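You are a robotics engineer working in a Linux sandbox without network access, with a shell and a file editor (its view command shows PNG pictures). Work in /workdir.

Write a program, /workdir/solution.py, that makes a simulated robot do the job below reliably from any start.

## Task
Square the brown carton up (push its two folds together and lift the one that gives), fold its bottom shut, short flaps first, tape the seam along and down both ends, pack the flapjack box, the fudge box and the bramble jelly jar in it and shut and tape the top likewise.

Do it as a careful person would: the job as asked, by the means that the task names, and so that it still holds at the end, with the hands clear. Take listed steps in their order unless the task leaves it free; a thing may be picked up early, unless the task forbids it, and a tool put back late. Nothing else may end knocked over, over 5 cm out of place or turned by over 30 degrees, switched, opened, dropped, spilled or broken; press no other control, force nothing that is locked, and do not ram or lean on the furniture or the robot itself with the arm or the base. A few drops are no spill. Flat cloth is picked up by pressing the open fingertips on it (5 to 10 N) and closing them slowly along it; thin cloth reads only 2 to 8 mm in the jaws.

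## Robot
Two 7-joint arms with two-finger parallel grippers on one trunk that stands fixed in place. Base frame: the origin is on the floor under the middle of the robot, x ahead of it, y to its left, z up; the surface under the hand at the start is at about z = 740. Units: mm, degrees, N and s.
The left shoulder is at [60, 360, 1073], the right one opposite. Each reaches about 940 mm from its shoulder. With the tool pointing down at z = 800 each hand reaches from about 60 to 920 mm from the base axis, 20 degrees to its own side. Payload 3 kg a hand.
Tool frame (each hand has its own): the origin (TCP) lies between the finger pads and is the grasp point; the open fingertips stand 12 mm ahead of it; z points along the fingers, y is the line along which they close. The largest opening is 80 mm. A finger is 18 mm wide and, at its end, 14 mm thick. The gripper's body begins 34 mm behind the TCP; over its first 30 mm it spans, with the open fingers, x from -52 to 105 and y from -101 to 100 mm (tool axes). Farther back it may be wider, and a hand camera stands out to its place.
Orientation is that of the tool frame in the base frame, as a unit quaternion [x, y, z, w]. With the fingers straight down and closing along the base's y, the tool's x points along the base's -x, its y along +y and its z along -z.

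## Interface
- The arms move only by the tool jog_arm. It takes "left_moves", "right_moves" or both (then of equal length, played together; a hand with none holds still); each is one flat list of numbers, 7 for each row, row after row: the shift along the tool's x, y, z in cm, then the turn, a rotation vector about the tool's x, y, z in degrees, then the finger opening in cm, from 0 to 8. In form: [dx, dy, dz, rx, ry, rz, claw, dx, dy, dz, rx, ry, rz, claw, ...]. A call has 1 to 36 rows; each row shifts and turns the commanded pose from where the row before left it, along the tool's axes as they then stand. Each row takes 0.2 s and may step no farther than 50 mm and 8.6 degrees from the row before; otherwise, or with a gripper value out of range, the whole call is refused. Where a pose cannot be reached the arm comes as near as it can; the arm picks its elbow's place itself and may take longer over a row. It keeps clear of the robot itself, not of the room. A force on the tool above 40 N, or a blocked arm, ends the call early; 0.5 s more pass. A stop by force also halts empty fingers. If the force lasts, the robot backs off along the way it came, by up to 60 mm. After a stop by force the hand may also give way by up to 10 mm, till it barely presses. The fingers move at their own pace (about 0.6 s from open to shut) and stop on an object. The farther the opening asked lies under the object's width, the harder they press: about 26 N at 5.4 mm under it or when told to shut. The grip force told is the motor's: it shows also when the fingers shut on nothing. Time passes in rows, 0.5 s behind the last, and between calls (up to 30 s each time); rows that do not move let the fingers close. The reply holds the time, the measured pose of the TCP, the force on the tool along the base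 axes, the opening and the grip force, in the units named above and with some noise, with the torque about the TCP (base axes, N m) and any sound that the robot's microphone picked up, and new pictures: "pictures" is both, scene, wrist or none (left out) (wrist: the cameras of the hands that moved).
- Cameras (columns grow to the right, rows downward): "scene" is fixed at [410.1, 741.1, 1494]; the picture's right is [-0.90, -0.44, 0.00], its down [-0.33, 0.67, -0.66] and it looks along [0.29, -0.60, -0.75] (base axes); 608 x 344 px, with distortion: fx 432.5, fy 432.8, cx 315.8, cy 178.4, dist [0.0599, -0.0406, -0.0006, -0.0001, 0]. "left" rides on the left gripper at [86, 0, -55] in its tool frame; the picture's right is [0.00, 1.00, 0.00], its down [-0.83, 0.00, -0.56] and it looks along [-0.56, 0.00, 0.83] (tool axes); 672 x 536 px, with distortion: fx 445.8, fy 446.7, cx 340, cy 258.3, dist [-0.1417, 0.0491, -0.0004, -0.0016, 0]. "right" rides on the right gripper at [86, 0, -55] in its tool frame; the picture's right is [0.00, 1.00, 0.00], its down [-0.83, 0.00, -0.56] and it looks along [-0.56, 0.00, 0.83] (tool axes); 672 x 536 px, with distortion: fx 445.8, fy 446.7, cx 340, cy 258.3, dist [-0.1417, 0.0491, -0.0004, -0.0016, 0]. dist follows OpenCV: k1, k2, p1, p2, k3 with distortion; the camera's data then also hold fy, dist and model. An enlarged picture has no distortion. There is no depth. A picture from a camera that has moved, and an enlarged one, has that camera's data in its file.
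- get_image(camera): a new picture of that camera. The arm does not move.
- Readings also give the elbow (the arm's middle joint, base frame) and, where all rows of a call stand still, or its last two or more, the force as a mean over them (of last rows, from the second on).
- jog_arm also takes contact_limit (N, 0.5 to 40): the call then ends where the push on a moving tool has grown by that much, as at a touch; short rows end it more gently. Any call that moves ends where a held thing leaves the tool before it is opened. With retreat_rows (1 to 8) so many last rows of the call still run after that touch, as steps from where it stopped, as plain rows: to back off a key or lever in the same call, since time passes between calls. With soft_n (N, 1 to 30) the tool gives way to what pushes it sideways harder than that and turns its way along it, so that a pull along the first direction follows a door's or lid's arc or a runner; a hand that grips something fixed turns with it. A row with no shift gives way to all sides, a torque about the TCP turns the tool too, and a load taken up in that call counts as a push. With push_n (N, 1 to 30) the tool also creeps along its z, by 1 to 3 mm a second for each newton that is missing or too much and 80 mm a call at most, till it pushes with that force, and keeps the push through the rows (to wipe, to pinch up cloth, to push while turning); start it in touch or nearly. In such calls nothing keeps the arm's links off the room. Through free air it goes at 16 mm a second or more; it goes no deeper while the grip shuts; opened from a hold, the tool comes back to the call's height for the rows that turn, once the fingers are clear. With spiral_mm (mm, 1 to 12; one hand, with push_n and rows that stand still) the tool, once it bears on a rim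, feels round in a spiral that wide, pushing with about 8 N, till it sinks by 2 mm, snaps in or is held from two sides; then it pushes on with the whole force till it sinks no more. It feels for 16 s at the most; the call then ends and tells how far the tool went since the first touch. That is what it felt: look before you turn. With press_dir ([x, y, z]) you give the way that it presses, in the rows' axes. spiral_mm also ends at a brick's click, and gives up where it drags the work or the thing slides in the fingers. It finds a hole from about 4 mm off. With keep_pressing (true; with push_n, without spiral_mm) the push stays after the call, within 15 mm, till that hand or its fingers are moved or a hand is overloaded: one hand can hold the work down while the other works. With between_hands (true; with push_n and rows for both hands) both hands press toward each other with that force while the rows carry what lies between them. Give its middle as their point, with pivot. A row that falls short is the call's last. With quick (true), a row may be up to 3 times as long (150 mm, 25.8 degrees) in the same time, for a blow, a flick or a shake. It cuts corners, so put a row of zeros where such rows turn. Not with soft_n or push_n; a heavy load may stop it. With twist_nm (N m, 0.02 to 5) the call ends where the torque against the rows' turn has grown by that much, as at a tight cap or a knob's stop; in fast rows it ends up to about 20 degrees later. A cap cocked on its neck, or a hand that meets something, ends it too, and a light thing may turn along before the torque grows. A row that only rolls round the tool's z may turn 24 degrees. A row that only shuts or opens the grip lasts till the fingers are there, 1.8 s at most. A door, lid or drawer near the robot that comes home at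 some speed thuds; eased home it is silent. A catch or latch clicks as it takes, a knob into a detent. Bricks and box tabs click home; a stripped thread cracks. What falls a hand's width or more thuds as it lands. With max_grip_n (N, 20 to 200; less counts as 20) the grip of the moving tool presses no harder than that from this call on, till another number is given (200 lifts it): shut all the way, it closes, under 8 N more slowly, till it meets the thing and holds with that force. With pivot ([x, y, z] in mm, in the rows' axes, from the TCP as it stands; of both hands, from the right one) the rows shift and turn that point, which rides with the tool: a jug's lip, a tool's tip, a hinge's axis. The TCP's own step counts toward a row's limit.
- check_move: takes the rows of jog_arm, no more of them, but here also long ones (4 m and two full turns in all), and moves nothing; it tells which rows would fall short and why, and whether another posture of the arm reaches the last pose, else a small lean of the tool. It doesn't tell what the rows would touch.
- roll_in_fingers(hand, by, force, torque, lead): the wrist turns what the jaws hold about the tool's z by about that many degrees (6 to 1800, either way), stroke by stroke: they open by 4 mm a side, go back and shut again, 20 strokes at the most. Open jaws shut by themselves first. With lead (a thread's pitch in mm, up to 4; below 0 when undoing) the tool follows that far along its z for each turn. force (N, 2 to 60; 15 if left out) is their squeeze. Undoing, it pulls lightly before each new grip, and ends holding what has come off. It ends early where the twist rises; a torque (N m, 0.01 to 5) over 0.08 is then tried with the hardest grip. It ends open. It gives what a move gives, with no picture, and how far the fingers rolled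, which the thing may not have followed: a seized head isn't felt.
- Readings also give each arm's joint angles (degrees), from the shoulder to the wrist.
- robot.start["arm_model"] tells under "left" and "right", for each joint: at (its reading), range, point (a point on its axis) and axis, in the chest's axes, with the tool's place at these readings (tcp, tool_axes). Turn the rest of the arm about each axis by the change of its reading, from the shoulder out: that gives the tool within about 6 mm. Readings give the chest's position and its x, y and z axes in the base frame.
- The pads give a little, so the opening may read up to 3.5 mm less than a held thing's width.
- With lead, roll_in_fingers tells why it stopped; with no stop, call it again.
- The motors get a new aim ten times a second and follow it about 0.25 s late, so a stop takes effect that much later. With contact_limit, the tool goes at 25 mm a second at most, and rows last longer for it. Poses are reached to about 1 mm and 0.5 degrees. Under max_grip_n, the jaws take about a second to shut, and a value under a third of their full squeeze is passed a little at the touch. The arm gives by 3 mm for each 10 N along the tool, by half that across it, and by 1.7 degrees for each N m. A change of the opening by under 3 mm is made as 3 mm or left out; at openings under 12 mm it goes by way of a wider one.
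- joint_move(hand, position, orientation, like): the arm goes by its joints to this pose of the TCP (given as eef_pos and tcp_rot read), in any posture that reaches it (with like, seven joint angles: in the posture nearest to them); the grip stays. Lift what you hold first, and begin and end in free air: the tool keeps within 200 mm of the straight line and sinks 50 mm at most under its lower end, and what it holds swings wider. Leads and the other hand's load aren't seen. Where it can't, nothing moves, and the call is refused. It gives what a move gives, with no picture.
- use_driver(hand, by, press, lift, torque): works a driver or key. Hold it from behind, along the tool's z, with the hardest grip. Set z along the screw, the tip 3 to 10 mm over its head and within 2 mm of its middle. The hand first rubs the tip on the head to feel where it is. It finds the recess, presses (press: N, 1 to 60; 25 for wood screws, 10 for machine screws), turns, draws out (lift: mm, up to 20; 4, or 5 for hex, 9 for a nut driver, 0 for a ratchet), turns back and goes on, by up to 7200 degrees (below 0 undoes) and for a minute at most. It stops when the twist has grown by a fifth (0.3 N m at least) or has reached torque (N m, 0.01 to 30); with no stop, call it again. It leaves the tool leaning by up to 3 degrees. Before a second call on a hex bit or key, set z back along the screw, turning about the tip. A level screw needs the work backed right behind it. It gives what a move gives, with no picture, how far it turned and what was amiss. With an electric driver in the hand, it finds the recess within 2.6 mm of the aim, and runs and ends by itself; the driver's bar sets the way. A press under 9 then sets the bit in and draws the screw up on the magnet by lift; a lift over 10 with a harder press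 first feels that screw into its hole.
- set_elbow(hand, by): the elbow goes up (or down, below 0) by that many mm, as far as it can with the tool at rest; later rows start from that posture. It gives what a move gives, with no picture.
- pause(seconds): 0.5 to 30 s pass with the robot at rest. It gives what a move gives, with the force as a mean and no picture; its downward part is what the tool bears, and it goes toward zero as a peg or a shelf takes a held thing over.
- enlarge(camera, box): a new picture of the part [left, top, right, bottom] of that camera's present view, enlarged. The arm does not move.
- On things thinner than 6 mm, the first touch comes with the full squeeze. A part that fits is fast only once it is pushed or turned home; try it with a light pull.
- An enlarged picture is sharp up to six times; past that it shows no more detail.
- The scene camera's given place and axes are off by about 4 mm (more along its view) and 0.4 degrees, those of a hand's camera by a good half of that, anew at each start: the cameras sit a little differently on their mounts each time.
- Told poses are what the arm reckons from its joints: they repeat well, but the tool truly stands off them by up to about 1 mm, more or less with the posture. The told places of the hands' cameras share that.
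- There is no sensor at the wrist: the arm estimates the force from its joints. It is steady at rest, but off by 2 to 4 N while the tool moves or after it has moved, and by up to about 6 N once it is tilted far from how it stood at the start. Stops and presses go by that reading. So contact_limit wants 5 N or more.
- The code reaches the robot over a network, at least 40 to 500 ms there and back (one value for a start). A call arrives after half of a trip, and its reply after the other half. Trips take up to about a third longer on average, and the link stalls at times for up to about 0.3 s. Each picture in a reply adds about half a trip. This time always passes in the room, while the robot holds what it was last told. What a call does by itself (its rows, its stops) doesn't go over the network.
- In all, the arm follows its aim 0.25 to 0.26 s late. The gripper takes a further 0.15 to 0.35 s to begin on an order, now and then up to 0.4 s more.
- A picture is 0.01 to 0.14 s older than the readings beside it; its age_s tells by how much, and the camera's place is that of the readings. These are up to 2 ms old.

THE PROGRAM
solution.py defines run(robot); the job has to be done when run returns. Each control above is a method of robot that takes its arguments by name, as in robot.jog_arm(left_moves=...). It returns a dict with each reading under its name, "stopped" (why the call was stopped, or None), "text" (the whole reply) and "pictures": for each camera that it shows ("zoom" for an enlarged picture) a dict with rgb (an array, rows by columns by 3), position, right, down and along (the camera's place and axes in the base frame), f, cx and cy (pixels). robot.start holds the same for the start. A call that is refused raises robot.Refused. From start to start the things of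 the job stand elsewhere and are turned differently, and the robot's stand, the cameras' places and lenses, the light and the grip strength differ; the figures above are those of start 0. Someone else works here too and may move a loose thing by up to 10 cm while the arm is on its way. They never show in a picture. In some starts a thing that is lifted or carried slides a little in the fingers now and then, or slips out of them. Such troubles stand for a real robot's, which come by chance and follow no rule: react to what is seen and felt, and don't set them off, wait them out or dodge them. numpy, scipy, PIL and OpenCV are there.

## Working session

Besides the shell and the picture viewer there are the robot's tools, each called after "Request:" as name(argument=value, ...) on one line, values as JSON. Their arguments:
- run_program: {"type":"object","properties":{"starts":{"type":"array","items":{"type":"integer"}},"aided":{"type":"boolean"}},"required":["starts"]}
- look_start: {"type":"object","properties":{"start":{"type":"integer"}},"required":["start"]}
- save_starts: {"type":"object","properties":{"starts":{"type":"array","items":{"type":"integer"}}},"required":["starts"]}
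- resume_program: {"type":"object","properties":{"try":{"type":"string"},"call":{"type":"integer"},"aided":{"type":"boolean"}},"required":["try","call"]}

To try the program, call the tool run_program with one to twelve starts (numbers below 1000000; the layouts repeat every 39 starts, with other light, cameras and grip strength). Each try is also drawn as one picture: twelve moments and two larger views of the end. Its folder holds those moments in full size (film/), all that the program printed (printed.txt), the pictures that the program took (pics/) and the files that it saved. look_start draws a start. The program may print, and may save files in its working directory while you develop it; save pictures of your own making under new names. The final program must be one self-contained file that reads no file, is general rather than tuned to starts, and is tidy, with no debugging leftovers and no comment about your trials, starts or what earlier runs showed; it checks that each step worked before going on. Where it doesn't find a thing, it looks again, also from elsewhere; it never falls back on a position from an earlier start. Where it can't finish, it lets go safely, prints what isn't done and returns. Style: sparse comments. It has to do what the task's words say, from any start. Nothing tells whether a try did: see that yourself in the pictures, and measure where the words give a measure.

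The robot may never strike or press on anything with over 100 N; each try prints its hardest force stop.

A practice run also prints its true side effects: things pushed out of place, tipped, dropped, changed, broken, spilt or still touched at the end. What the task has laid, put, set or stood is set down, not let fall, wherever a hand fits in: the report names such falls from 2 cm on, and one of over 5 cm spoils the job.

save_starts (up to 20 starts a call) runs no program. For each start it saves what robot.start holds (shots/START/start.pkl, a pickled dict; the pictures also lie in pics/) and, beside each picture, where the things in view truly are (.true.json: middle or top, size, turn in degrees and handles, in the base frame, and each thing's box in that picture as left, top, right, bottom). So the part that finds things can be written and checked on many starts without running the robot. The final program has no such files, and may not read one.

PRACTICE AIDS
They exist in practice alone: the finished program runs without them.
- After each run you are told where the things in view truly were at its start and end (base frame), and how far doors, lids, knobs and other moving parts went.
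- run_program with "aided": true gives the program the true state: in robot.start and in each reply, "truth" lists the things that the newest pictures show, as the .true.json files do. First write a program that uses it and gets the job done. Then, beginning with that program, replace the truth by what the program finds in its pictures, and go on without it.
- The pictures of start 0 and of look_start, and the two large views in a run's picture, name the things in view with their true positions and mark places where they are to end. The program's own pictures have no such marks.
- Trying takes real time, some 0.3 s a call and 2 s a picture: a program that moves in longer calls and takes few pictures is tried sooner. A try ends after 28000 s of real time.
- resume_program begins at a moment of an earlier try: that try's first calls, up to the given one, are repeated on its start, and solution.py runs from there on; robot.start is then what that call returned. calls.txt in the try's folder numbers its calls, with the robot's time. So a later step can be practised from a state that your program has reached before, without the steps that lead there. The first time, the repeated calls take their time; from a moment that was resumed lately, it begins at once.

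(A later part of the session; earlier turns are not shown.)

View /workdir/runs/061_start211/film.png

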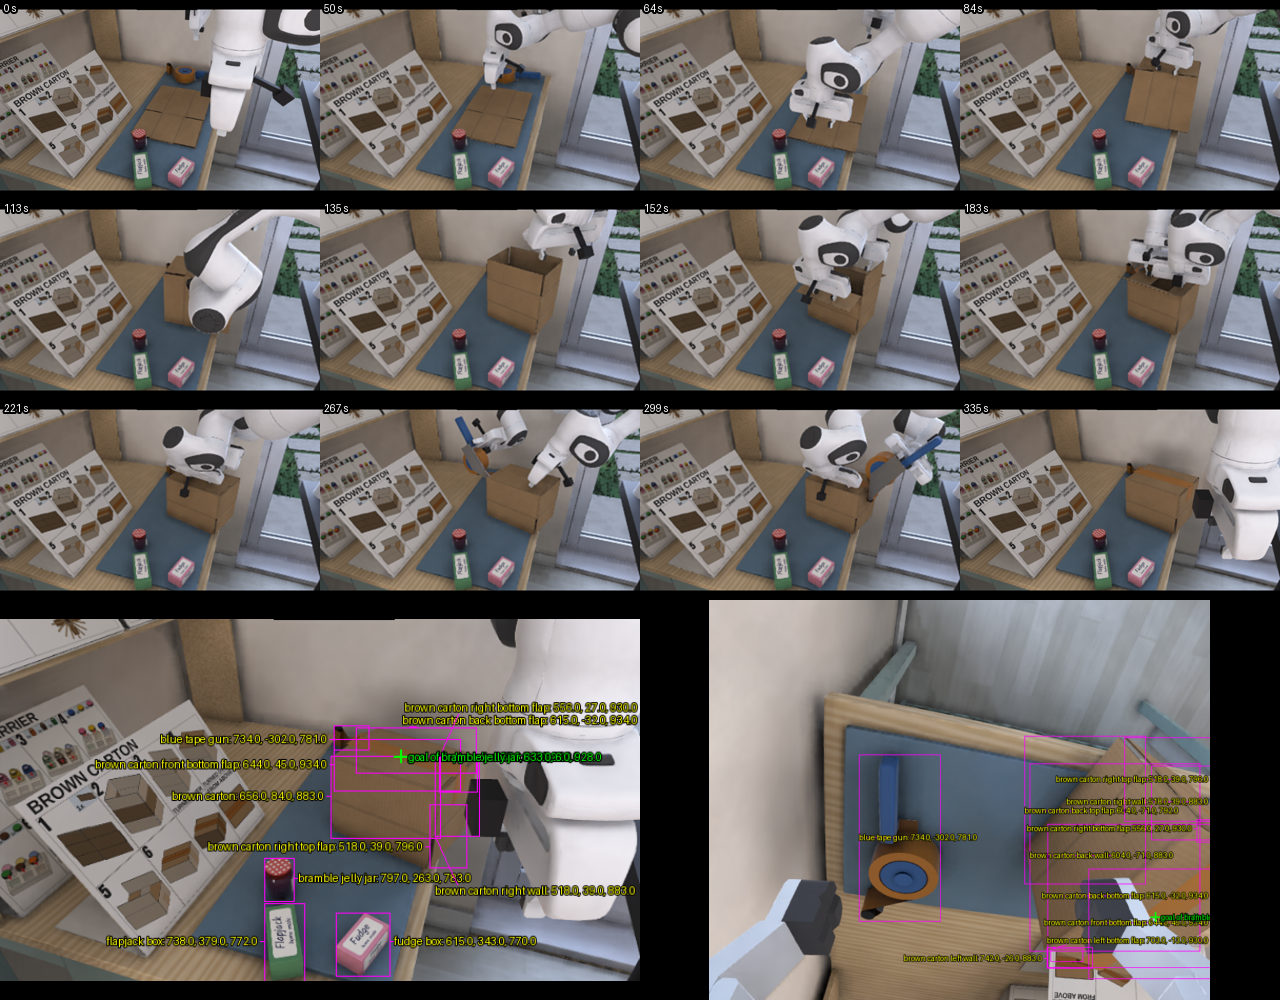

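```bash
cd /workdir; sed -n 1,470p src/50_job.py
```

```text
# Fingers down, camera to the hand's own side.
OUTWARD = {h: facing(-Z, SIDE[h] * Y) for h in HANDS}
# From the fingertips' edge on the side away from the camera, and on its side, to the TCP.
FROM_EDGE, FROM_CAMERA_EDGE = shift(9, 0, -12), shift(-9, 0, -12)
CARRY_LEVEL = BOARD_LEVEL + 260
TABLE_LOW, TABLE_HIGH = (-200, -450, -800), (900, 460, -BOARD_SIZE[2])
FOOTPRINT = Box(ORIGIN, (-135, -84, 0), (135, 84, 60)).points(20)
PITCHES = [(-65,), (-80,), (-48,)]
STEEP_STYLES, LEVEL_STYLES = list(itertools.product((0, -35, 35), (45, 55))), [(pitch, 77) for pitch in (10, -20, 35, -50)]
OPEN_TIPS, SHUT_TIPS = [(-9, 0, 12), (9, 0, 12)], corners((-9, -14, 12), (9, 14, 12))

# The tape gun: its roller from its pose, and the hand from the roller.
ROLLER = shift(141.5, -50.5, Gun.height)
GRIP = shift(-176, 33.5, 3) @ turn(Y, 193)
SLANTS = (74, 66, 58)
TAPE_DEPTHS = {'far': 7.5, 'seam': 6, 'near': 7, 'blade': 7}
GUN_BALLS = [(*apply(inv(ROLLER @ GRIP), (x, y, Gun.height)), r) for x, y, r in (
    *[(35 + 26 * cos(a), 10 + 26 * sin(a), 35) for a in range(0, 360, 60)], (133, -45, 30), (95, -30, 35), (-100, -17, 27), (-138, -17, 33))]


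def leaning(h, angle):
    """Fingers down and inward, the wrist leaning to the hand's own side."""
    return turn(X, -SIDE[h] * angle) @ OUTWARD[h]


def viewing(target, bearing, slope, distance):
    """The hand whose camera sees the target from that bearing, `slope` degrees off the vertical."""
    return shift(target) @ turn(Z, bearing) @ turn(Y, slope) @ shift(0, 0, distance) @ turn(X, 180) @ turn(Y, 34) @ shift(-86, 0, 55)


def on_flap(frame, h, angle, r, gap, R, tips=OPEN_TIPS, half=WIDTH, wall=LONG_WALL, inside=False):
    """The hand, turned like R, with its tips on the flap of its own side, r from the crease."""
    along, normal = vec(0, -SIDE[h] * sin(angle), cos(angle)), vec(0, SIDE[h] * cos(angle), sin(angle))
    point = vec(0, SIDE[h] * half, wall) + r * along + (-gap if inside else gap + CARD) * normal
    tips, normal = apply(R, tips), -normal if inside else normal
    return frame @ shift(point - tips.mean(0) - normal * ((tips - tips.mean(0)) @ normal).min()) @ R


def both(make, *values):
    return {h: [make(h, *np.atleast_1d(v)) for v in values] for h in HANDS}


def part(plan, first, last=None):
    return {h: path[first:last] for h, path in plan.items()}


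def in_turns(legs):
    """One plan from legs that the hands make one after the other."""
    plan = {h: [next(path[0] for hand, path in legs if hand == h)] for h in HANDS[::-1]}
    for hand, path in legs:
        for h in HANDS:
            plan[h] += path if h == hand else plan[h][-1:] * len(path)
    return plan


def squaring_plan(flat, goal, inward, stretch):
    """The right hand is a stop at its fold. The left lifts the other fold and takes it past square.
    The hands in `inward` begin leaning over the carton, clear of what stands beside it; `stretch` tilts the left for reach."""
    def fold(h, angle, squeeze=0, lift=0):
        frame = blend(flat, goal @ shift(0, WIDTH, 0), np.interp(angle, [6, 70], [0, 1])) @ shift(0, 0, lift)
        first = -20 * (h in inward)
        if h == 'right':
            lean = np.interp(angle, [13, 33, 86], [first, 0, 36])
            y = -2 * WIDTH - CARD * sin(angle) + squeeze + min(lean, 0) / 10
            return frame @ shift(0, y, 2 + 18 * sin(max(lean, 0))) @ leaning(h, lean) @ FROM_EDGE
        # The near finger pushes the fold; the far one steps on to the upper wall and takes over.
        lean = np.interp(angle, [6, 28], [first, 0])
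        tilt = np.interp(angle, [54, 68, 78, 86, 110], [stretch, 15, 15, 7.5, 0])
        depth = np.interp(angle, [13, 54, 64, 78, 86, 110, 132], [5 - 7 * sin(stretch), 5, 9, 9, 12, 3, 2])
        yaw = np.interp(angle, [68, 78], [0, -20])
        y, z = 2 * LENGTH * cos(angle) + CARD * sin(min(angle, 90)) - lean / 10, 2 * CARD + 2 * LENGTH * sin(angle)
        return frame @ shift(-30, y - squeeze, z - depth) @ turn(Z, yaw) @ turn(Y, -tilt) @ leaning(h, lean) @ shift(9, 30, -12)

    steps = [(0, 10), (6, 10), (13, 6), (28, 3), (42, 2), (54, 2), (61, 1), (68, 1), (73, 1), (78, 1), 86]
    plan = both(fold, (0, -7, 110), (0, -7, 20), (0, -7), *steps)
    plan['left'] += [fold('left', a) for a in (93, 101, 110, 118, 125, 132)]
    plan['left'] += [fold('left', *a) for a in ((90, -2, 12), (88, -30, 30), (88, -130, 60))]
    plan['right'] += [fold('right', 86, -15, 10), fold('right', 86, -120, 230)]
    return plan


def tipping_path(carton, here, there, h, pitch):
    """Level fingers squeeze the long walls and tip the carton away by 90 degrees."""
    ends = [LONG_WALL + (CARD if flaps == SHUT else FLAP) for flaps in (carton.down, carton.up)]
    hull = corners((-LENGTH - CARD, 0, -ends[0]), (LENGTH + CARD, 0, ends[1]))
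    start, x, z = (90, -30, 20) if carton.lying else (0, -60, 30)

    def hold(t, lift, gap, up=0):
        height = lift - apply(turn(Y, start + 90 * t), hull)[:, 2].min()
        return (blend(here, there, t) @ shift(0, 0, height + up) @ turn(Y, 90 * t) @ shift(x, SIDE[h] * (WIDTH + CARD + gap), z)
                @ turn(Y, pitch) @ leaning(h, 77) @ turn(Z, 180) @ FROM_CAMERA_EDGE)

    turning = [(t, 8, -6) for t in np.linspace(0, 1, 10)]
    return [hold(*a) for a in ((0, 0, 50, 150), (0, 0, 22), (0, 0, -6), *turning, (1, 0, -6), (1, 0, 8), (1, 0, 30, 25), (1, 0, 50, 150))]


def sliding_path(carton, there, h, pitch, lean):
    R = turn(Y, pitch) @ leaning(h, lean) @ (turn(Z, 180) @ FROM_CAMERA_EDGE if lean > 50 else FROM_EDGE)
    hold = -6 if lean > 70 else -2
    return [blend(carton.pose, there, t) @ shift(0, SIDE[h] * (WIDTH + CARD + gap), carton.height + 15 + up) @ R
            for t, gap, up in ((0, 60, 100), (0, 18, 0), (0, hold, 0), (.5, hold, 0), (1, hold, 0), (1, 15, 0), (1, 60, 100))]


def spreading_plan(frame):
    def press(h, angle, gap=0, lift=0):
        return shift(0, 0, lift) @ on_flap(frame, h, -angle, 58, gap, leaning(h, 18), inside=True)

    return both(press, (0, 14, 110), (0, 14), *range(0, 106, 15), 80, 60, 40, (30, 10, 90))


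def short_flaps_plan(frame):
    def press(h, angle, gap=0, lift=0):
        R = turn(Z, -76) @ leaning(h, 22) @ turn(Z, 180)
        r = np.interp(angle, [0, 45, 90, 120], [64, 52, 42, 48])
        return shift(0, 0, lift) @ on_flap(frame @ turn(Z, 90), h, angle, r, gap, R, SHUT_TIPS, LENGTH, SHORT_WALL)

    return both(press, (0, 18, 60), (0, 18), *np.linspace(0, 120, 11), 100, 80, 60, 30, (0, 18, 60))


def long_flaps_plan(frame):
    def press(h, angle, gap=0, lift=0):
        lean = np.interp(angle, [-20, 0, 30, 60], [-8, 0, 28, 42])
        if angle > 0:
            return shift(0, 0, lift) @ on_flap(frame, h, angle, np.interp(angle, [30, 90], [68, 54]), gap, leaning(h, lean))
        # A push under a splayed flap would lift the carton, so the fingers' sides take its edge.
        edge = vec(0, SIDE[h] * (WIDTH + gap - FLAP * sin(angle) + CARD * cos(angle)), LONG_WALL + FLAP * cos(angle) + lift)
        return frame @ shift(edge) @ leaning(h, lean) @ shift(9, 0, np.interp(angle, [-70, 0], [1, 9]))

    return both(press, (-75, 22, 110), (-75, 22), *range(-75, 76, 15), 95, 75, 60, 45, (30, 8), (30, 70, 70))


def pinning_legs(frame):
    """The left fingers keep the short flaps down till the first long flap is over them."""
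    pins = [frame @ shift(0, 60, SHORT_WALL + CARD + 12 + z) @ OUTWARD['left'] for z in (80, 50, -21)]
    return [('left', pins), ('right', long_flaps_plan(frame)['right'][:-5]), ('left', pins[::-1])]


def taping_legs(frame, slant, depths=TAPE_DEPTHS):
    """The strip starts on the far wall and ends on the near one, the roller aimed so deep into each face.
    On the near wall the gun leans by `slant`. The left hand keeps the carton down."""
    end, top = LENGTH + CARD + ROLLER_RADIUS, LONG_WALL + CARD + ROLLER_RADIUS
    far, seam, near, blade = depths.values()

    def roller(*steps):
        return 'right', [frame @ shift(x, 0, z) @ turn(Y, -tilt) @ facing(-Y, -Z) @ GRIP for x, z, tilt in steps]

    def astride(z, y=0):
        return frame @ shift(-65, y, LONG_WALL + CARD + z) @ turn(Y, -25) @ facing(-Z, -X) @ FROM_CAMERA_EDGE

    def beside(z, y=58):
        return frame @ shift(-10, y, LONG_WALL + CARD + z) @ leaning('left', 40) @ FROM_CAMERA_EDGE

    return {'above': ('left', [astride(95), astride(60)]),
            'hold': ('left', [astride(-6)]),
            'come': roller((end + 30, 150, -20), (end + 16, 14, -37)),
            'far': roller((end - far, 13, -37)),
            'up': roller((end - far, 46, -37)),
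            'over': roller((end + 1, 56, -34), (end + 4, top + 8, -24), (end - 17, top + 8, -5), (end - 19, top - seam, -3)),
            'begin': roller((45, top - seam, 3)),
            'aside': ('left', [astride(45), astride(60, 110), beside(45, 110), beside(15)]),
            'steady': ('left', [beside(-6)]),
            'along': roller((0, top - seam, 10), (30 - end, top - seam, 20), (14 - end, top - seam, 28)),
            'round': roller((-7 - end, top - 3, 48), (-8 - end, 45, slant)),
            'near': roller((near - end, 45, slant)),
            'down': roller((near - end, 13, slant)),
            'cut': roller((near - 2 - end, 13, 52), (near - 4 - end, 13, 53 - 2 * blade)),
            'off': roller((-20 - end, 17, 53 - 2 * blade)),
            'let go': ('left', [beside(15), beside(110, 150)]),
            'leave': roller((-25 - end, 110, 20))}


def righting_plan(frame, x):
    """The left fingertips push the roller of a gun that has sagged in the grip back to its place."""
    hand = shift(x, 0, 175) @ facing(-Y, -Z) @ GRIP
    ends = [apply(hand @ turn(Y, sag) @ inv(GRIP), (-4, 0, -Gun.height)) for sag in (42, 30, 20, 10, 0, 15, 42)]
    return {'right': [frame @ hand] * len(ends), 'left': [frame @ shift(end) @ leaning('left', 55) @ FROM_EDGE for end in ends]}


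def gun_path(place, skew=0):
    """The hand on its way down to the gun's handle, leaning by `skew` away from the wall."""
    return [place @ shift(0, min(z, 55) * sin(skew), z) @ ROLLER @ GRIP @ turn(X, skew) for z in (260, 200, 55, 25, 0)]


def picking_path(good, hold):
    T = good.middle(good.pose, good.form) @ hold
    home = shift(-40, 0, 0)
    return [raised(home @ T @ shift(0, 0, -60), CARRY_LEVEL - 60), T @ shift(0, 0, -40), T, shift(0, 0, 50) @ T, raised(home @ T, CARRY_LEVEL)]


class Job:
    def __init__(self, robot):
        self.bot = Bot(robot)
        self.board, self.flat, self.carton, self.gun = Board(), Flat(), Carton(), Gun()
        self.goods = [Good('flapjack box', 'green', 115, 50, 40), Good('fudge box', 'pink', 85, 48, 36),
                      Jar('bramble jelly jar', 'red', 52, 52, 63).lies(False)]
        self.about = [self.flat, self.gun, *self.goods]
        self.eyes, self.missed, self.laid = Eyes(self.bot, self.board), [], False
        self.work = self.gun_place = self.held = None

    def furniture(self):
        B = self.board.pose
        return [Box(B, (-355, -2000, -800), (2000, -443, 2000)), Box(B, (-2000, -2000, -800), (2000, -620, 2000)),
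                Box(B, TABLE_LOW, TABLE_HIGH), Box(B, (-1500, 470, -800), (20, 2000, 28)),
                Box(B, (-440, 590, 0), (-120, 920, 180)), Box(B, (480, -500, 0), (900, 500, 850)),
                Box(ORIGIN, (-185, -485, 0), (215, 485, 745)), Box(ORIGIN, (-180, -30, 0), (-118, 30, 2000))]

    def solids(self, *but):
        leaflet = Box(self.board.pose @ shift(203, 0, -12) @ turn(Y, -55), (0, -100, -200), (325, 450, 0))
        return [leaflet] + [solid for thing in self.about if thing not in but for solid in thing.solids()]

    def ease(self, plan, opening, *but):
        return self.bot.ease(plan, dict.fromkeys(HANDS, opening), self.furniture(), self.solids(*but))

    def pairings(self, path, styles, opening, *but):
        """Each hand has its own best styles of a path. Gives how well the best pair goes, and pairs to try."""
        ranks = []
        for h in HANDS:
            scores = []
            for style in styles:
                scores.append(self.ease({h: path(h, *style)}, opening, *but))
                if scores[-1] > .75:
                    break
            ranks.append((max(scores), [styles[i] for i in np.argsort(scores)[::-1][:2]]))
        return min(score for score, _ in ranks), list(itertools.product(*[best for _, best in ranks]))

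    def ready(self, plans, opening=None, thing=None, moves=False, again=True):
        grip = opening if isinstance(opening, dict) else dict.fromkeys(HANDS if opening is not None else (), opening)
        own = thing.solids() if thing else []
        try:
            return self.bot.ready(plans, grip, self.furniture(), self.solids(thing), *(((), own) if moves else (own, ())), .25 * again)
        except NoWay:
            if not again:
                raise
        for h in HANDS:
            with contextlib.suppress(NoWay):
                self.rest(h)
        return self.ready(plans, opening, thing, moves, False)

    def rest(self, *hands):
        for h in hands:
            shoulder = self.bot.arm[h].shoulder
            x, y, _ = self.board.pose[:3, 3] - shoulder
            ahead = planar(*shoulder[:2], np.degrees(np.arctan2(y, x)), BOARD_LEVEL + 340)
            self.ready([{h: [ahead @ turn(Z, SIDE[h] * aside) @ planar(400, 0, -SIDE[h] * yaw) @ facing(-Z, -X)]}
                        for aside in (45, 30, 15, 0) for yaw in (0, 60)], again=False)

    def view_of(self, h, target, bearings, slopes, distance):
        """The view of a hand's camera from the first of these places that it gets to, as a list that may be empty."""
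        try:
            self.ready([{h: [viewing(target, bearing, slope, distance)]} for bearing in bearings for slope in slopes], 80)
        except (NoWay, Stopped):
            return []
        return [self.eyes.view(h)]

    def views_of(self, thing, number, target=None):
        """Another number gives other views."""
        target, views = thing.pose[:3, 3] + thing.height * Z if target is None else target, []
        for h in thing.watchers:
            if not self.bot.load[h] and not (views and isinstance(thing, Good)):
                bearings = np.roll([125, 160, 90, 195, 60], -number) * SIDE[h] + yaw_of(self.board.pose)
                views += self.view_of(h, target, bearings, thing.slopes, thing.range * (1 + .1 * number))
        return views

    def find(self, thing, views, centre, reach):
        covers = [solid for good in self.goods[:2] if good in self.about for solid in good.solids()]
        return bool(views) and self.eyes.find(thing, views, centre, reach, covers)

    def sees(self, thing):
        views = []
        for number in range(3):
            views += self.views_of(thing, number)
            if self.find(thing, views, thing.pose, [120 + 60 * number] * 2):
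                return True
        return False

    def locate(self, thing):
        if not self.sees(thing):
            raise Trouble('the %s is not to be seen' % thing.name)

    def confirm(self, thing):
        """Looks from where the hands are."""
        hands = [h for h in HANDS if apart(self.bot.aim[h], thing.pose, 0) < 300 and (h == 'left' or self.gun in self.about)]
        return not hands or self.eyes.unmoved(thing, [self.eyes.view(h) for h in hands])

    def expect(self, fault, *state):
        """Looks whether the carton has come into this state."""
        carton, before = self.carton, copy.copy(self.carton)
        carton.becomes(*state)
        stayed = self.eyes.stayed(carton, before) if self.sees(carton) else np.ones(5, bool)
        if stayed.any():
            form = np.where(stayed, before.form, carton.form)
            carton.becomes(before.up, before.down, before.lying)
            carton.form = form
            raise Trouble(fault)

    def find_board(self):
        """The flat carton is found first; it tells the cameras' casts and where to seek the board."""
        bot, eyes, flat = self.bot, self.eyes, self.flat
        views, scene = [eyes.view(h, bot.robot.start) for h in HANDS], eyes.view('scene', bot.robot.start)
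        seeds = [planar(x, y, yaw, BOARD_LEVEL) for x in range(350, 900, 80) for y in range(-700, 700, 80) for yaw in range(-60, 61, 30)]
        for twist in (40, -80, 40, None):
            fits = []
            for warmth in (.07, -.07, 0):
                for h in HANDS:
                    eyes.cameras[h].cast = np.float32([warmth, -warmth])
                fits.append(Finder(flat, views).find(seeds, self.board))
            if any(fits):
                break
            if twist is None:
                raise Trouble('the flat carton is not to be seen')
            bot.move({h: [shift(0, 0, 30) @ bot.aim[h] @ turn(Z, twist)] for h in HANDS})
            views += [eyes.view(h) for h in HANDS]
        flat.pose = max(filter(None, fits), key=lambda found: found.count).pose
        balance(views + [scene], flat)
        self.board.pose = Finder(self.board, views + [scene], flat.solids()).search(self.board.seeds(flat.pose, (100, 200)), (), 50)[1]
        return views

    def survey(self):
        """Finds everything, and from several views of board and carton how the hands' cameras sit."""
        board, flat = self.board, self.flat
        first, views = self.find_board(), []
        for h in HANDS:
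            bearings = vec(125, 160, 90, 195, 60) * SIDE[h] + yaw_of(board.pose)
            for target, order, distance in ((flat.pose[:3, 3], 0, 450), (flat.pose[:3, 3], 2, 450), (apply(board.pose, 300 * SIDE[h] * Y), 1, 380)):
                views += self.view_of(h, target, np.roll(bearings, -order), flat.slopes, distance)
        balance(first + views, board)
        if not self.find(flat, views, flat.pose, (120, 120)):
            self.locate(flat)
        finder = Finder(board, first + views, flat.solids())
        guesses = [(finder, finder.search(board.seeds(board.pose, (0, 50)), (), 30)[1], (), ()), (Finder(flat, flat.views), flat.pose, (), ())]
        fits = fit(guesses, cameras=[self.eyes.cameras[h] for h in HANDS], reaches=(12, 8, 5, 4, 3))
        if not fits[0].sure:
            raise Trouble('the packing board is not to be seen')
        board.pose, flat.pose = (found.pose for found in fits)
        self.note('survey %.2f %.2f' % (fits[0].share, fits[1].share))
        for thing in self.about[1:]:
            for v, u in ((0, 300), (0, -300), (100, 380), (0, 0), (None, None)):
                if self.find(thing, views, board.pose, (240, 500)):
                    break
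                if u is None:
                    raise Trouble('the %s is not to be seen' % thing.name)
                views = views[-6:] + self.views_of(thing, 2, apply(board.pose, (v, u, 0)))

    def approach(self, thing, make, opening, options=((),), moves=False, lead=0):
        """Goes to the start of the plan that `make` gives for one of the options, and `lead` steps on,
        and looks from there whether the thing is still in its place."""
        doubted = None
        for _ in range(4):
            plans = [make(*option) for option in options]
            k = self.ready(plans, opening, thing, moves)
            if lead:
                self.bot.move(part(plans[k], 1, 1 + lead), step=30)
            if (doubted is not None and apart(doubted, thing.pose, 1) < 4) or self.confirm(thing):
                return make(*options[k])
            if lead:
                self.bot.move(part(plans[k], 0, 1))
            doubted = thing.pose
            self.locate(thing)
        raise Trouble('the %s does not stay in its place' % thing.name)

    def approach_both(self, path, styles, opening):
        options = self.pairings(path, styles, opening, self.carton)[1]
        return self.approach(self.carton, lambda *pair: {h: path(h, *s) for h, s in zip(HANDS, pair)}, opening, options, True)

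    def taping_ease(self, frame, *but, slant=SLANTS[-1]):
        self.bot.holds('right', balls=GUN_BALLS)
        ease = self.ease(in_turns(taping_legs(frame, slant).values()), 22, *but)
        self.bot.holds('right')
        return ease

    def best_slant(self, place, squeeze):
        """How well the taping goes there, and at which slant. A greater one twists the gun less in a weak grip, but may cramp the arm."""
        merits = 1, *(np.interp(squeeze, [21, 28], ends) for ends in ((.8, .95), (.2, .9)))
        frame = place @ shift(0, 0, self.carton.height)
        return max((merit * self.taping_ease(frame, self.carton, self.gun, slant=slant), slant) for slant, merit in zip(SLANTS, merits))

    def taping_eases(self, squeeze, place):
        carton = self.carton
        yield margin(FOOTPRINT, [carton.pose, place], self.solids(carton)) / 20
        yield self.best_slant(place, squeeze)[0]
        yield 2 * self.pairings(partial(sliding_path, carton, place), STEEP_STYLES, 80, carton)[0]

    def working_eases(self, place):
        bottom, top = (place @ shift(0, 0, LONG_WALL + z) for z in (FLAP, CARD))
        yield np.interp(margin(FOOTPRINT, [place], self.solids(self.flat, *self.goods)), [5, 40], [0, 1])
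        yield np.interp(margin(FOOTPRINT, [place], self.solids(self.flat)), [-30, 30, 50, 75], [.1, .4, .45, 1])
        yield self.taping_ease(top, *self.about)
        yield self.taping_ease(bottom, self.flat, self.gun)
        for lying in (False, True):
            sample = Carton()
            sample.becomes(SHUT, OPEN, lying)
            yield self.pairings(partial(tipping_path, sample, place, place), PITCHES, 40, self.flat)[0]
        for frame in (bottom, top):
            yield self.ease(in_turns(pinning_legs(frame)), 80, self.flat)
            yield 3 * self.ease(short_flaps_plan(frame), 0, self.flat)

    def best_place(self, likely, eases):
        """The place on the board whose least ease is greatest; the farther the search goes from the likely one, the less will do."""
        board, best = self.board.pose, (0, None)
        places = [board @ planar(v, u, yaw) for v in (-35, -60, -82, -104) for u in (115, *range(-20, 251, 30)) for yaw in range(-36, 61, 6)]
        for count, place in enumerate(sorted(places, key=partial(apart, likely))):
            score = 1
            for ease in eases(place):
                score = min(score, ease)
                if score <= best[0]:
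                    break
            else:
                best = score, place
                self.bot.note('station', ii(apply(inv(board), place[:3, 3])), round(yaw_of(inv(board) @ place)), count, '%.2f' % score)
            if best[0] > max(.1, .65 - count / 120):
                break
        if not best[0]:
            raise Trouble('there is no place on the board where both arms can work')
        return best[1]

    def choose_station(self):
        """The place where both arms can do all the work on the carton."""
        board, slant = self.board.pose, -yaw_of(self.board.pose)
        v = np.interp(np.linalg.norm(board[:2, 3]), [590, 690], [-35, -82]) - slant / 2
        self.work = self.best_place(board @ planar(v, 10 + 2.3 * slant, 1.4 * slant - 20), self.working_eases)

    def choose_squaring(self):
        """Where the flat carton must lie to be squared up, where it then ends, and which hands lean inward."""
        board, flat, near, best = self.board.pose, self.flat.pose, self.solids(self.flat), (0,)
        outline, tube = self.flat.parts(ORIGIN, ())[0].points(20), corners((-130, -84, 10), (130, 84, 40))
        v0, u0 = apply(inv(board), flat[:3, 3])[:2]
        v1, u1 = apply(inv(board), self.work[:3, 3])[:2]
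        order = -1 if abs(yaw_of(board)) > 25 else 1
        for stretch, v, u in itertools.product((0, 15)[::order], (v0, *(-20, -75)[::order]), (u0, -18, -33, 0, -48)):
            start = flat if (v, u) == (v0, u0) else board @ planar(v, u, 0)
            way = 1 if start is flat else margin(outline, [blend(flat, start, .3), start], near) / 5
            for goal in (board @ planar(v1, u1, 0), board @ planar(-120, 115, 0)):
                for inward in ((), ('right',), ('left',), HANDS):
                    plan = squaring_plan(start, goal, inward, stretch)
                    score = min(way, margin(tube, [goal], near) / 10, self.bot.freedom(plan, dict.fromkeys(HANDS, 60), [], near))
                    if score > .55:
                        break
                # Under a leaning left finger the fold gives less readily.
                score = min(score, .5) if 'left' in inward else score
                if score > best[0]:
                    best = max(best, (min(score, self.ease(plan, 60, self.flat)), start, goal, inward, stretch), key=lambda b: b[0])
                    self.bot.note('squaring', round(v), round(u), ii(apply(inv(board), goal[:3, 3])), inward, stretch, '%.2f %.2f' % (score, best[0]))
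                if best[0] > .55:
                    return best[1:]
        if not best[0]:
            raise Trouble('there is no room to square the carton up')
        return best[1:]

    def drag_flat(self, there):
        def make(yaw, h):
            here, press = self.flat.pose, planar(0, LENGTH - WIDTH, yaw, 12) @ facing(-Z, -X)
            return {h: [shift(0, 0, z) @ T @ press for T, z in ((here, 150), (here, 25), (here, 4), (there, 4), (there, 150))]}

        (h, path), = self.approach(self.flat, make, 80, list(itertools.product((0, 60, -60), HANDS))).items()
        self.bot.go(h, path[1], grip=80)
        self.bot.go(h, path[2], step=7)
        self.note('pressed')
        self.bot.go(h, path[3], step=10)
        self.bot.go(h, path[4])
        self.flat.pose = there
        self.locate(self.flat)

    def square_up(self):
        bot = self.bot
        for attempt in range(3):
            start, *style = self.choose_squaring()
            if apart(start, self.flat.pose) > 4:
                self.drag_flat(start)
            else:
```

```bash
cd /workdir; sed -n 470,900p src/50_job.py
```

```text
            else:
                break
        plan = self.approach(self.flat, lambda: squaring_plan(self.flat.pose, *style), 60)
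        with self.trying():
            bot.move(part(plan, 1, 3), dict.fromkeys(HANDS, 60), step=25)
            self.note('tare')
            bot.move(part(plan, 3, 5), step=5)
            self.note('lift')
            bot.move(part(plan, 5, 14), step=12, swing=4, leeway=8)
            self.note('open')
            bot.go('right', *plan['right'][14:], step=30, leeway=40)
            bot.go('left', *plan['left'][14:20], step=12, leeway=15)
            self.note('over')
            bot.wait(14)
            bot.go('left', *plan['left'][18:13:-1], *plan['left'][20:], step=20, leeway=40)
        self.about[0], self.carton.pose = self.carton, style[0]
        self.carton.becomes(OPEN, OPEN, lying=True)
        if not self.sees(self.carton) or abs(self.carton.form[0]) > 15:
            self.about[0] = self.flat
            self.locate(self.flat)
            raise Trouble('the carton did not square up')
        self.note('squared')

    def slide(self, there):
        """Only level fingers hold the carton well enough to move it lengthwise."""
        bot, carton, path = self.bot, self.carton, partial(sliding_path, self.carton, there)
        level = not carton.lying and abs(apply(inv(carton.pose), there[:3, 3])[0]) > 8 and self.pairings(path, LEVEL_STYLES, 80, carton)[0] > .2
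        plan = self.approach_both(path, LEVEL_STYLES if level else STEEP_STYLES, 80)
        bot.move(part(plan, 1, 2), dict.fromkeys(HANDS, 80), step=30)
        bot.move(part(plan, 2, 6), step=8, swing=4)
        bot.move(part(plan, 6), step=35)
        carton.pose = there
        self.locate(carton)
        self.note('slid')

    def tip_over(self):
        bot, carton = self.bot, self.carton

        def path(h, pitch):
            return tipping_path(carton, carton.pose, self.work, h, pitch)

        if apart(carton.pose, self.work) > 20 and self.pairings(path, PITCHES, 40, carton)[0] < .3:
            self.slide(self.work)
        plan = self.approach_both(path, PITCHES, 40)
        with self.trying():
            bot.move(part(plan, 1, 2), dict.fromkeys(HANDS, 40), step=30)
            self.note('tare')
            bot.move(part(plan, 2, 3), step=8)
            self.note('squeezed')
            bot.move(part(plan, 3, -4), step=20, swing=5, leeway=5)
            self.note('turned')
            bot.move(part(plan, -4, -2), step=5, leeway=5)
            bot.move(part(plan, -2), step=35, leeway=40)
        carton.pose = self.work
        self.expect('the carton did not tip over', *((carton.down, carton.up) if carton.lying else (carton.up, carton.down, True)))
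        self.note('tipped')

    def spread_long_flaps(self):
        bot, carton = self.bot, self.carton
        if apart(carton.pose, self.work) > 20:
            self.slide(self.work)
        plan = self.approach(carton, lambda: spreading_plan(carton.frame), 60)
        bot.move(part(plan, 1, 2), dict.fromkeys(HANDS, 60), step=25)
        bot.move(part(plan, 2, -4), step=12)
        bot.wait(3)
        bot.move(part(plan, -4), step=25)
        self.expect('the long flaps did not stay spread', SPREAD)
        self.note('spread')

    def fold_short_flaps(self):
        """Each flap is bent past shut and held, so that it stays low."""
        bot, carton = self.bot, self.carton
        plan = self.approach(carton, lambda: short_flaps_plan(carton.frame), 0)
        bot.move(part(plan, 1, 2), dict.fromkeys(HANDS, 0), step=20)
        bot.move(part(plan, 2, -5), step=12, leeway=15)
        self.note('short')
        bot.wait(4)
        bot.move(part(plan, -5), step=25)
        self.expect('the short flaps did not stay folded', TUCKED)
        self.note('rest')

    def fold_long_flaps(self):
        bot, carton = self.bot, self.carton
        self.approach(carton, lambda: in_turns(pinning_legs(carton.frame)), {'left': 80, 'right': 60})
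        pins, plan = pinning_legs(carton.frame)[0][1], long_flaps_plan(carton.frame)
        if max(carton.form[1::2]) > 20:
            pins = pins[:1] * 3
        bot.go('left', *pins[1:], grip=80, step=15)
        self.note('pinned')
        for h in HANDS[::-1]:
            if h == 'left':
                carton.form = (*carton.form[:3], AJAR[0], carton.form[4])
                bot.go(h, pins[1], pins[0])
                self.ready([{h: plan[h]}], 60, carton, again=False)
            bot.go(h, *plan[h][1:3], grip=60, step=30)
            bot.go(h, *plan[h][3:-5], step=12)
            self.note('long')
        bot.wait(3)
        bot.move(part(plan, -5), step=25)
        self.expect('the long flaps did not stay folded', AJAR)
        self.note('rest')

    def grasp(self, thing, h, lift, width, balls=()):
        """Shuts the fingers on the thing and lifts it."""
        bot = self.bot
        bot.squeeze(h)
        if abs(bot.width(h) - width) > 7:
            bot.go(h, bot.aim[h], lift[0], grip=width + 24, step=10)
            raise Trouble('the fingers did not get the %s' % thing.name)
        self.about.remove(thing)
        bot.holds(h, thing.solids(), balls)
        self.held = h, thing, [*lift[::-1], bot.aim[h]]
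        bot.go(h, lift[0], step=10)
        bot.go(h, *lift[1:], step=25)
        self.note('%s %.1f %.1f' % (thing.name, bot.width(h), bot.now[h + '_grasp_force']))
        self.feel_load(width)

    def feel_load(self, width):
        if self.bot.width(self.held[0]) < width - 10:
            raise Dropped('the %s slipped out of the fingers' % self.held[1].name)

    def set_down(self, path):
        """Lowers what is held along the path, lets go and draws the hand back."""
        bot, h = self.bot, self.held[0]
        bot.go(h, *path[1:-1], step=30)
        bot.go(h, path[-1], step=8)
        self.note('down')
        bot.go(h, path[-1], grip=bot.width(h) + (23 if self.held[1] is self.gun else 14))
        bot.wait(.5)
        bot.holds(h)
        self.held = None
        bot.go(h, *path[-2::-1], step=30)

    def put_back(self):
        h, thing, path = self.held
        self.ready([{h: path}])
        self.set_down(path)
        self.about.append(thing)
        self.note('put back')

    def take_gun(self):
        """A gun that lies too near the wall for an upright hand is taken aslant and laid a little farther off first."""
        bot, gun = self.bot, self.gun
        for _ in range(3):
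            self.locate(gun)
            skew = next((a for a in (0, 12) if self.ease({'right': gun_path(gun.bed, a)}, 45, gun) > .2), 24)
            path = self.approach(gun, lambda: {'right': gun_path(gun.bed, skew)[1:]}, 45, lead=1)['right']
            if self.gun_place is None:
                self.gun_place = gun.bed @ shift(0, 1.3 * skew, 0)
            bot.go('right', *path[1:], grip=45, step=20)
            self.grasp(gun, 'right', [path[2], shift(0, 0, 60) @ path[0]], 22, GUN_BALLS)
            gun.pose, gun.form, self.held = self.gun_place, Gun.form, ('right', gun, gun_path(self.gun_place))
            if not skew:
                return
            self.put_back()
        raise Trouble('the tape gun is out of reach')

    def return_gun(self):
        if not self.held:
            self.locate(self.gun)
            if apart(self.gun.pose, self.gun_place, 1.5) > 30:
                self.take_gun()
        if self.held:
            self.put_back()
        self.gun_place = None

    def gun_sits_right(self):
        self.feel_load(22)
        return self.eyes.shows_roller(self.bot.measured('right') @ inv(GRIP), self.eyes.view('left'))

    def right_gun(self):
        plans = [righting_plan(self.carton.frame, x) for x in (0, 50, -50)]
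        path = plans[self.ready(plans, {'left': 0})]['left']
        self.bot.go('left', *path[1:-2], grip=0, step=8)
        self.bot.wait(.5)
        self.note('righted')
        self.bot.go('left', *path[-2:], step=30)

    def bring_gun(self, slant):
        """A gun that has slid in the fingers is pushed right, or else taken anew."""
        carton = self.carton
        for last in (False, False, True):
            self.take_gun()
            plan = self.approach(carton, lambda: in_turns(taping_legs(carton.frame, slant).values()), {'left': 80})
            if self.gun_sits_right():
                return
            self.right_gun()
            self.ready([plan], {'left': 80}, carton, again=False)
            if self.gun_sits_right() or last:
                return
            self.put_back()

    def lay_tape(self, slant):
        """True if the tape was heard to unwind on every face and to be cut. Where it is not heard, the gun presses harder."""
        bot, carton = self.bot, self.carton
        paces = {'above': 45, 'come': 30, 'far': 5, 'aside': 30, 'along': 10, 'near': 4, 'off': 20, 'let go': 40, 'leave': 30}
        faces = {'far': 'far', 'up': 'far', 'begin': 'seam', 'along': 'seam', 'near': 'near', 'down': 'near', 'cut': 'blade'}
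        depths, whole = dict(TAPE_DEPTHS), True
        legs = partial(taping_legs, carton.frame, slant, depths)
        for name in legs():
            h, path = legs()[name]
            bot.go(h, *path, grip={'above': 80, 'aside': 70}.get(name), step=paces.get(name, 8), swing=5 if h == 'right' else 8)
            while name in faces and ('snap' if name == 'cut' else 'rip') not in bot.now.get('heard', ''):
                if depths[faces[name]] >= 13:
                    whole = False
                    break
                depths[faces[name]] += 2
                self.note('deeper')
                bot.go(h, legs()[name][1][-1])
            self.feel_load(22)
            self.note(name)
            if name == 'far' and not whole:
                bot.go(h, *legs()['come'][1][::-1], step=20)
                raise Trouble('the tape did not take on the far wall')
        return whole

    def tape(self):
        carton = self.carton
        if not self.laid:
            squeeze = self.bot.squeeze('right')
            if self.best_slant(carton.pose, squeeze)[0] < .3:
                place = self.best_place(carton.pose, partial(self.taping_eases, squeeze))
                if apart(place, carton.pose) > 8:
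                    self.slide(place)
            slant = self.best_slant(carton.pose, squeeze)[1]
            self.note('slant %d squeeze %.1f' % (slant, squeeze))
            self.bring_gun(slant)
            self.laid = self.lay_tape(slant)
        self.return_gun()
        whole, self.laid = self.laid, False
        self.expect('the tape does not hold the flaps', SHUT)
        self.note('taped')
        if not (whole and self.eyes.taped(carton)):
            raise Trouble('the tape does not lie along the seam and down both ends')

    def handling_ease(self, good, h, path):
        opening = good.size[1] + 14
        tops = [*self.board.solids(), Box(self.board.pose, TABLE_LOW, TABLE_HIGH)]
        return self.ease({h: path}, opening, good) if margin(hand_points(opening), path, tops) > 3 else 0

    def has_missed(self, T):
        return any(np.abs(T - miss).max() < 8 and np.linalg.norm(rotvec(T, miss)) < .1 for miss in self.missed)

    def picks(self, good, holds, hands):
        """The holds and hands with which the good is easy to take, the best first."""
        found = []
        for hold, h in itertools.product(holds, hands):
            path = picking_path(good, hold)
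            found.append((min(self.handling_ease(good, h, path), .16 if self.has_missed(path[2]) else 1), hold, h))
            if sum(score > .6 for score, *_ in found) == 3:
                break
        return [pick for score, *pick in sorted(found, key=lambda f: -min(f[0], .6)) if score > .15]

    def carry(self, good, picks, places):
        """Takes the good by one of the picks and lets it go at the end of one of the paths that `places` gives for that hold."""
        (h, path), = self.approach(good, lambda hold, h: {h: picking_path(good, hold)}, good.size[1] + 14, picks, lead=1).items()
        hold = inv(good.middle(good.pose, good.form)) @ path[2]
        self.missed.append(path[2])
        self.bot.go(h, *path[1:3], step=15)
        self.grasp(good, h, path[3:], good.size[1])
        self.missed[-1] = places(hold)[0][-1]
        path = self.approach(self.about[0], lambda k: {h: places(hold)[k]}, None, [(k,) for k in range(len(places(hold)))])[h]
        self.feel_load(good.size[1])
        self.set_down(path)
        self.missed.pop()
        T = path[-1] @ inv(hold)
        good.pose, good.form = planar(*T[:2, 3], yaw_of(T), BOARD_LEVEL), (0, 0, T[2, 3] - good.height - BOARD_LEVEL)
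        self.note('placed')

    def packing_holds(self, good):
        if isinstance(good, Jar):
            return [] if good.lying else [planar(0, 0, a, good.height - 5) @ facing(-Z, -X) for a in (0, -45, 45, -90, 90, 180)]
        return [planar(x, 0, a, good.height - 6) @ turn(Y, -20) @ facing(-Z, X) for x in (0, -12, 12) for a in (180, 0)]

    def packing_paths(self, good, hold=None):
        """The boxes go one on the other in the middle, the only place where the hand fits in; the jar stands beside them."""
        flapjack, fudge, jar = self.goods
        floor = self.carton.frame @ shift(0, 0, -LONG_WALL)
        if good is jar:
            ends = [[floor @ shift(x, 0, z) @ facing(-Z, -X) for x, z in ((53, 100), (57, 72.5))]]
        else:
            level, hold = good.height + (flapjack.size[2] if good is fudge else 0), self.packing_holds(good)[1]
            ends = [[floor @ planar(x, 5 * side, 90 * side, level + z) @ hold for x, z in ((0, 25), (-6, 2))] for side in (1, -1)]
        return [[raised(end[0], CARRY_LEVEL)] + end for end in ends]

    @contextlib.contextmanager
    def foreseeing(self):
        """Within this, the carton is taken to stand at the place of work, ready to be packed."""
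        real, self.carton = (self.about[0], self.carton), Carton()
        self.about[0], self.carton.pose = self.carton, self.work
        self.carton.becomes(SPREAD, SHUT)
        try:
            yield
        finally:
            self.about[0], self.carton = real

    def free_spot(self, good, hold, h, hands):
        """A path that stands the good on a free spot where one of the hands can take it for packing."""
        sample = type(good)(good.name, good.colours[0], *good.size)
        with self.foreseeing():
            near = self.carton.solids() + [Box(self.work, FOOTPRINT.min(0) - 15, FOOTPRINT.max(0) + 15)]
        near += self.solids(good)
        spots = [self.board.pose @ shift(v, u, 0) for v in range(-130, 131, 65) for u in range(-180, 361, 45)]
        rooms = [margin([(0, 0, 5), (0, 0, 150)], [T], near) for T in spots]
        for k, yaw in itertools.product(np.argsort(rooms)[:-17:-1], range(0, 360, 45)):
            sample.pose = spots[k] @ turn(Z, yaw)
            T = sample.pose @ shift(0, 0, good.height + 1.5) @ hold
            path = [raised(T, CARRY_LEVEL), shift(0, 0, 30) @ T, T]
            free = margin(sample.solids()[0].points(15), [ORIGIN], near) > 18
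            if free and not self.has_missed(T) and self.handling_ease(good, h, path) > .4:
                with self.foreseeing():
                    if any(self.handling_ease(good, hand, picking_path(sample, grip)) > .3
                           for hand in hands for grip in self.packing_holds(sample)[:2]):
                        return path

    def set_aside(self, good, hands):
        """Stands the good upright where it is easier to take. False if it cannot be."""
        if good.lying:
            holds = [shift(0, 0, z) @ turn(Y, -tilt) @ shift(0, 0, 8) @ facing(-Z, X) for tilt, z in ((62, 0), (68, 2), (73, 4), (77, 8))]
        elif isinstance(good, Jar):
            holds = [planar(0, 0, a, good.height - 12) @ turn(Y, tilt) @ facing(-Z, X) for tilt in (0, -25, -45) for a in range(0, 360, 45)]
        else:
            holds = [planar(x * good.size[0], 0, a, good.height - 10) @ turn(X, skew) @ turn(Y, tilt) @ facing(-Z, X)
                     for skew in (0, 10, -10, 20, -20) for x in (0, -.25, .25) for tilt in (0, -25, -45) for a in (0, 180)]
        for pick in self.picks(good, holds, HANDS):
            path = self.free_spot(good, *pick, hands)
            if path:
                self.carry(good, [pick], lambda hold: [path])
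                self.about.append(good)
                self.locate(good)
                return True
        return False

    def packers(self, good):
        return [h for h in HANDS if any(self.ease({h: path}, 50, self.carton, *self.goods) > .15 for path in self.packing_paths(good))]

    def is_awkward(self, good):
        """Whether the good is in the carton's way, or could not be taken from beside its spread flaps."""
        room = margin(FOOTPRINT, [self.work], good.solids())
        self.bot.note('room', good.name, round(room))
        with self.foreseeing():
            return room < 20 or room < 170 and not (good.lying or self.picks(good, self.packing_holds(good), self.packers(good)))

    def make_room(self):
        for good in filter(self.is_awkward, self.goods):
            with self.foreseeing():
                hands = self.packers(good)
            for _ in range(3):
                with self.trying():
                    self.locate(good)
                    self.set_aside(good, hands)
                    break

    def put_in(self, good):
        hands = self.packers(good)
        self.locate(good)
        for _ in range(3):
            picks = self.picks(good, self.packing_holds(good), hands)
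            if picks:
                return self.carry(good, picks, partial(self.packing_paths, good))
            # Either the good itself is set aside, or what stands in the way.
            near = sorted((other for other in self.goods if other in self.about), key=lambda other: apart(other.pose, good.pose, 0))
            if not any(self.set_aside(other, hands) for other in near[:2]):
                break
        raise Trouble('the %s is out of reach' % good.name)

    def pack(self, good):
        carton, eyes = self.carton, self.eyes
        if good in self.about:
            self.put_in(good)
        hands = sorted(HANDS, key=lambda h: apart(self.bot.aim[h], carton.pose, 0))
        if eyes.shows(good, carton, [eyes.view(hands[0])]):
            return
        for h in hands:
            if eyes.shows(good, carton, self.view_of(h, carton.frame[:3, 3], vec(125, 160, 90) * SIDE[h] + yaw_of(carton.pose), (20, 30), 330)):
                return
        self.about.append(good)
        raise Trouble('the %s does not show in the carton' % good.name)

    def recover(self, trouble):
        """Takes the hands off the work; what one of them still holds is put back."""
        bot = self.bot
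        if self.held and (isinstance(trouble, Dropped) or bot.width(self.held[0]) < 10):
            h, thing, path = self.held
            thing.pose = shift(*(bot.aim[h] - path[-1])[:2, 3], 0) @ thing.pose
            if thing is self.gun or min(solid.distance(thing.pose[:3, 3] + 20 * Z) for solid in self.carton.solids()) > 0:
                self.about.append(thing)
            if thing is self.gun:
                thing.yaws = range(0, 360, 30)
            bot.holds(h)
            bot.opening[h], self.held = 80, None
        for h in HANDS:
            with contextlib.suppress(Trouble):
                if not bot.load[h]:
                    bot.go(h, bot.aim[h], grip=max(bot.opening[h], 16))
                back = bot.aim[h] @ shift(0, 0, -20)
                bot.go(h, back, raised(back, max(back[2, 3], min(back[2, 3] + 120, CARRY_LEVEL + 40))), step=20)
        if self.held:
            self.put_back()

    def let_go(self):
        """Lowers what is held till it touches, and leaves it there."""
        bot, h = self.bot, self.held[0]
        with contextlib.suppress(Stopped):
            bot.go(h, raised(bot.aim[h], BOARD_LEVEL), step=12, contact_limit=8)
        bot.go(h, bot.aim[h], shift(0, 0, 150) @ bot.aim[h], grip=80, step=10)
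        bot.holds(h)

    @contextlib.contextmanager
    def trying(self):
        """For moves that must not be made twice: if one goes wrong they end, and the look that follows tells what came of them."""
        try:
            yield
        except Trouble as trouble:
            self.note('TROUBLE (trying) %s' % trouble)
            self.recover(trouble)

    def persist(self, step):
        """A step is tried three times, and more often if things only slip."""
        patience = 6
        while True:
            try:
                return step()
            except Trouble as trouble:
                self.note('TROUBLE %s' % trouble)
                self.recover(trouble)
                patience -= 1 if isinstance(trouble, Dropped) else 2
                if patience <= 0:
                    raise

    def do(self):
```

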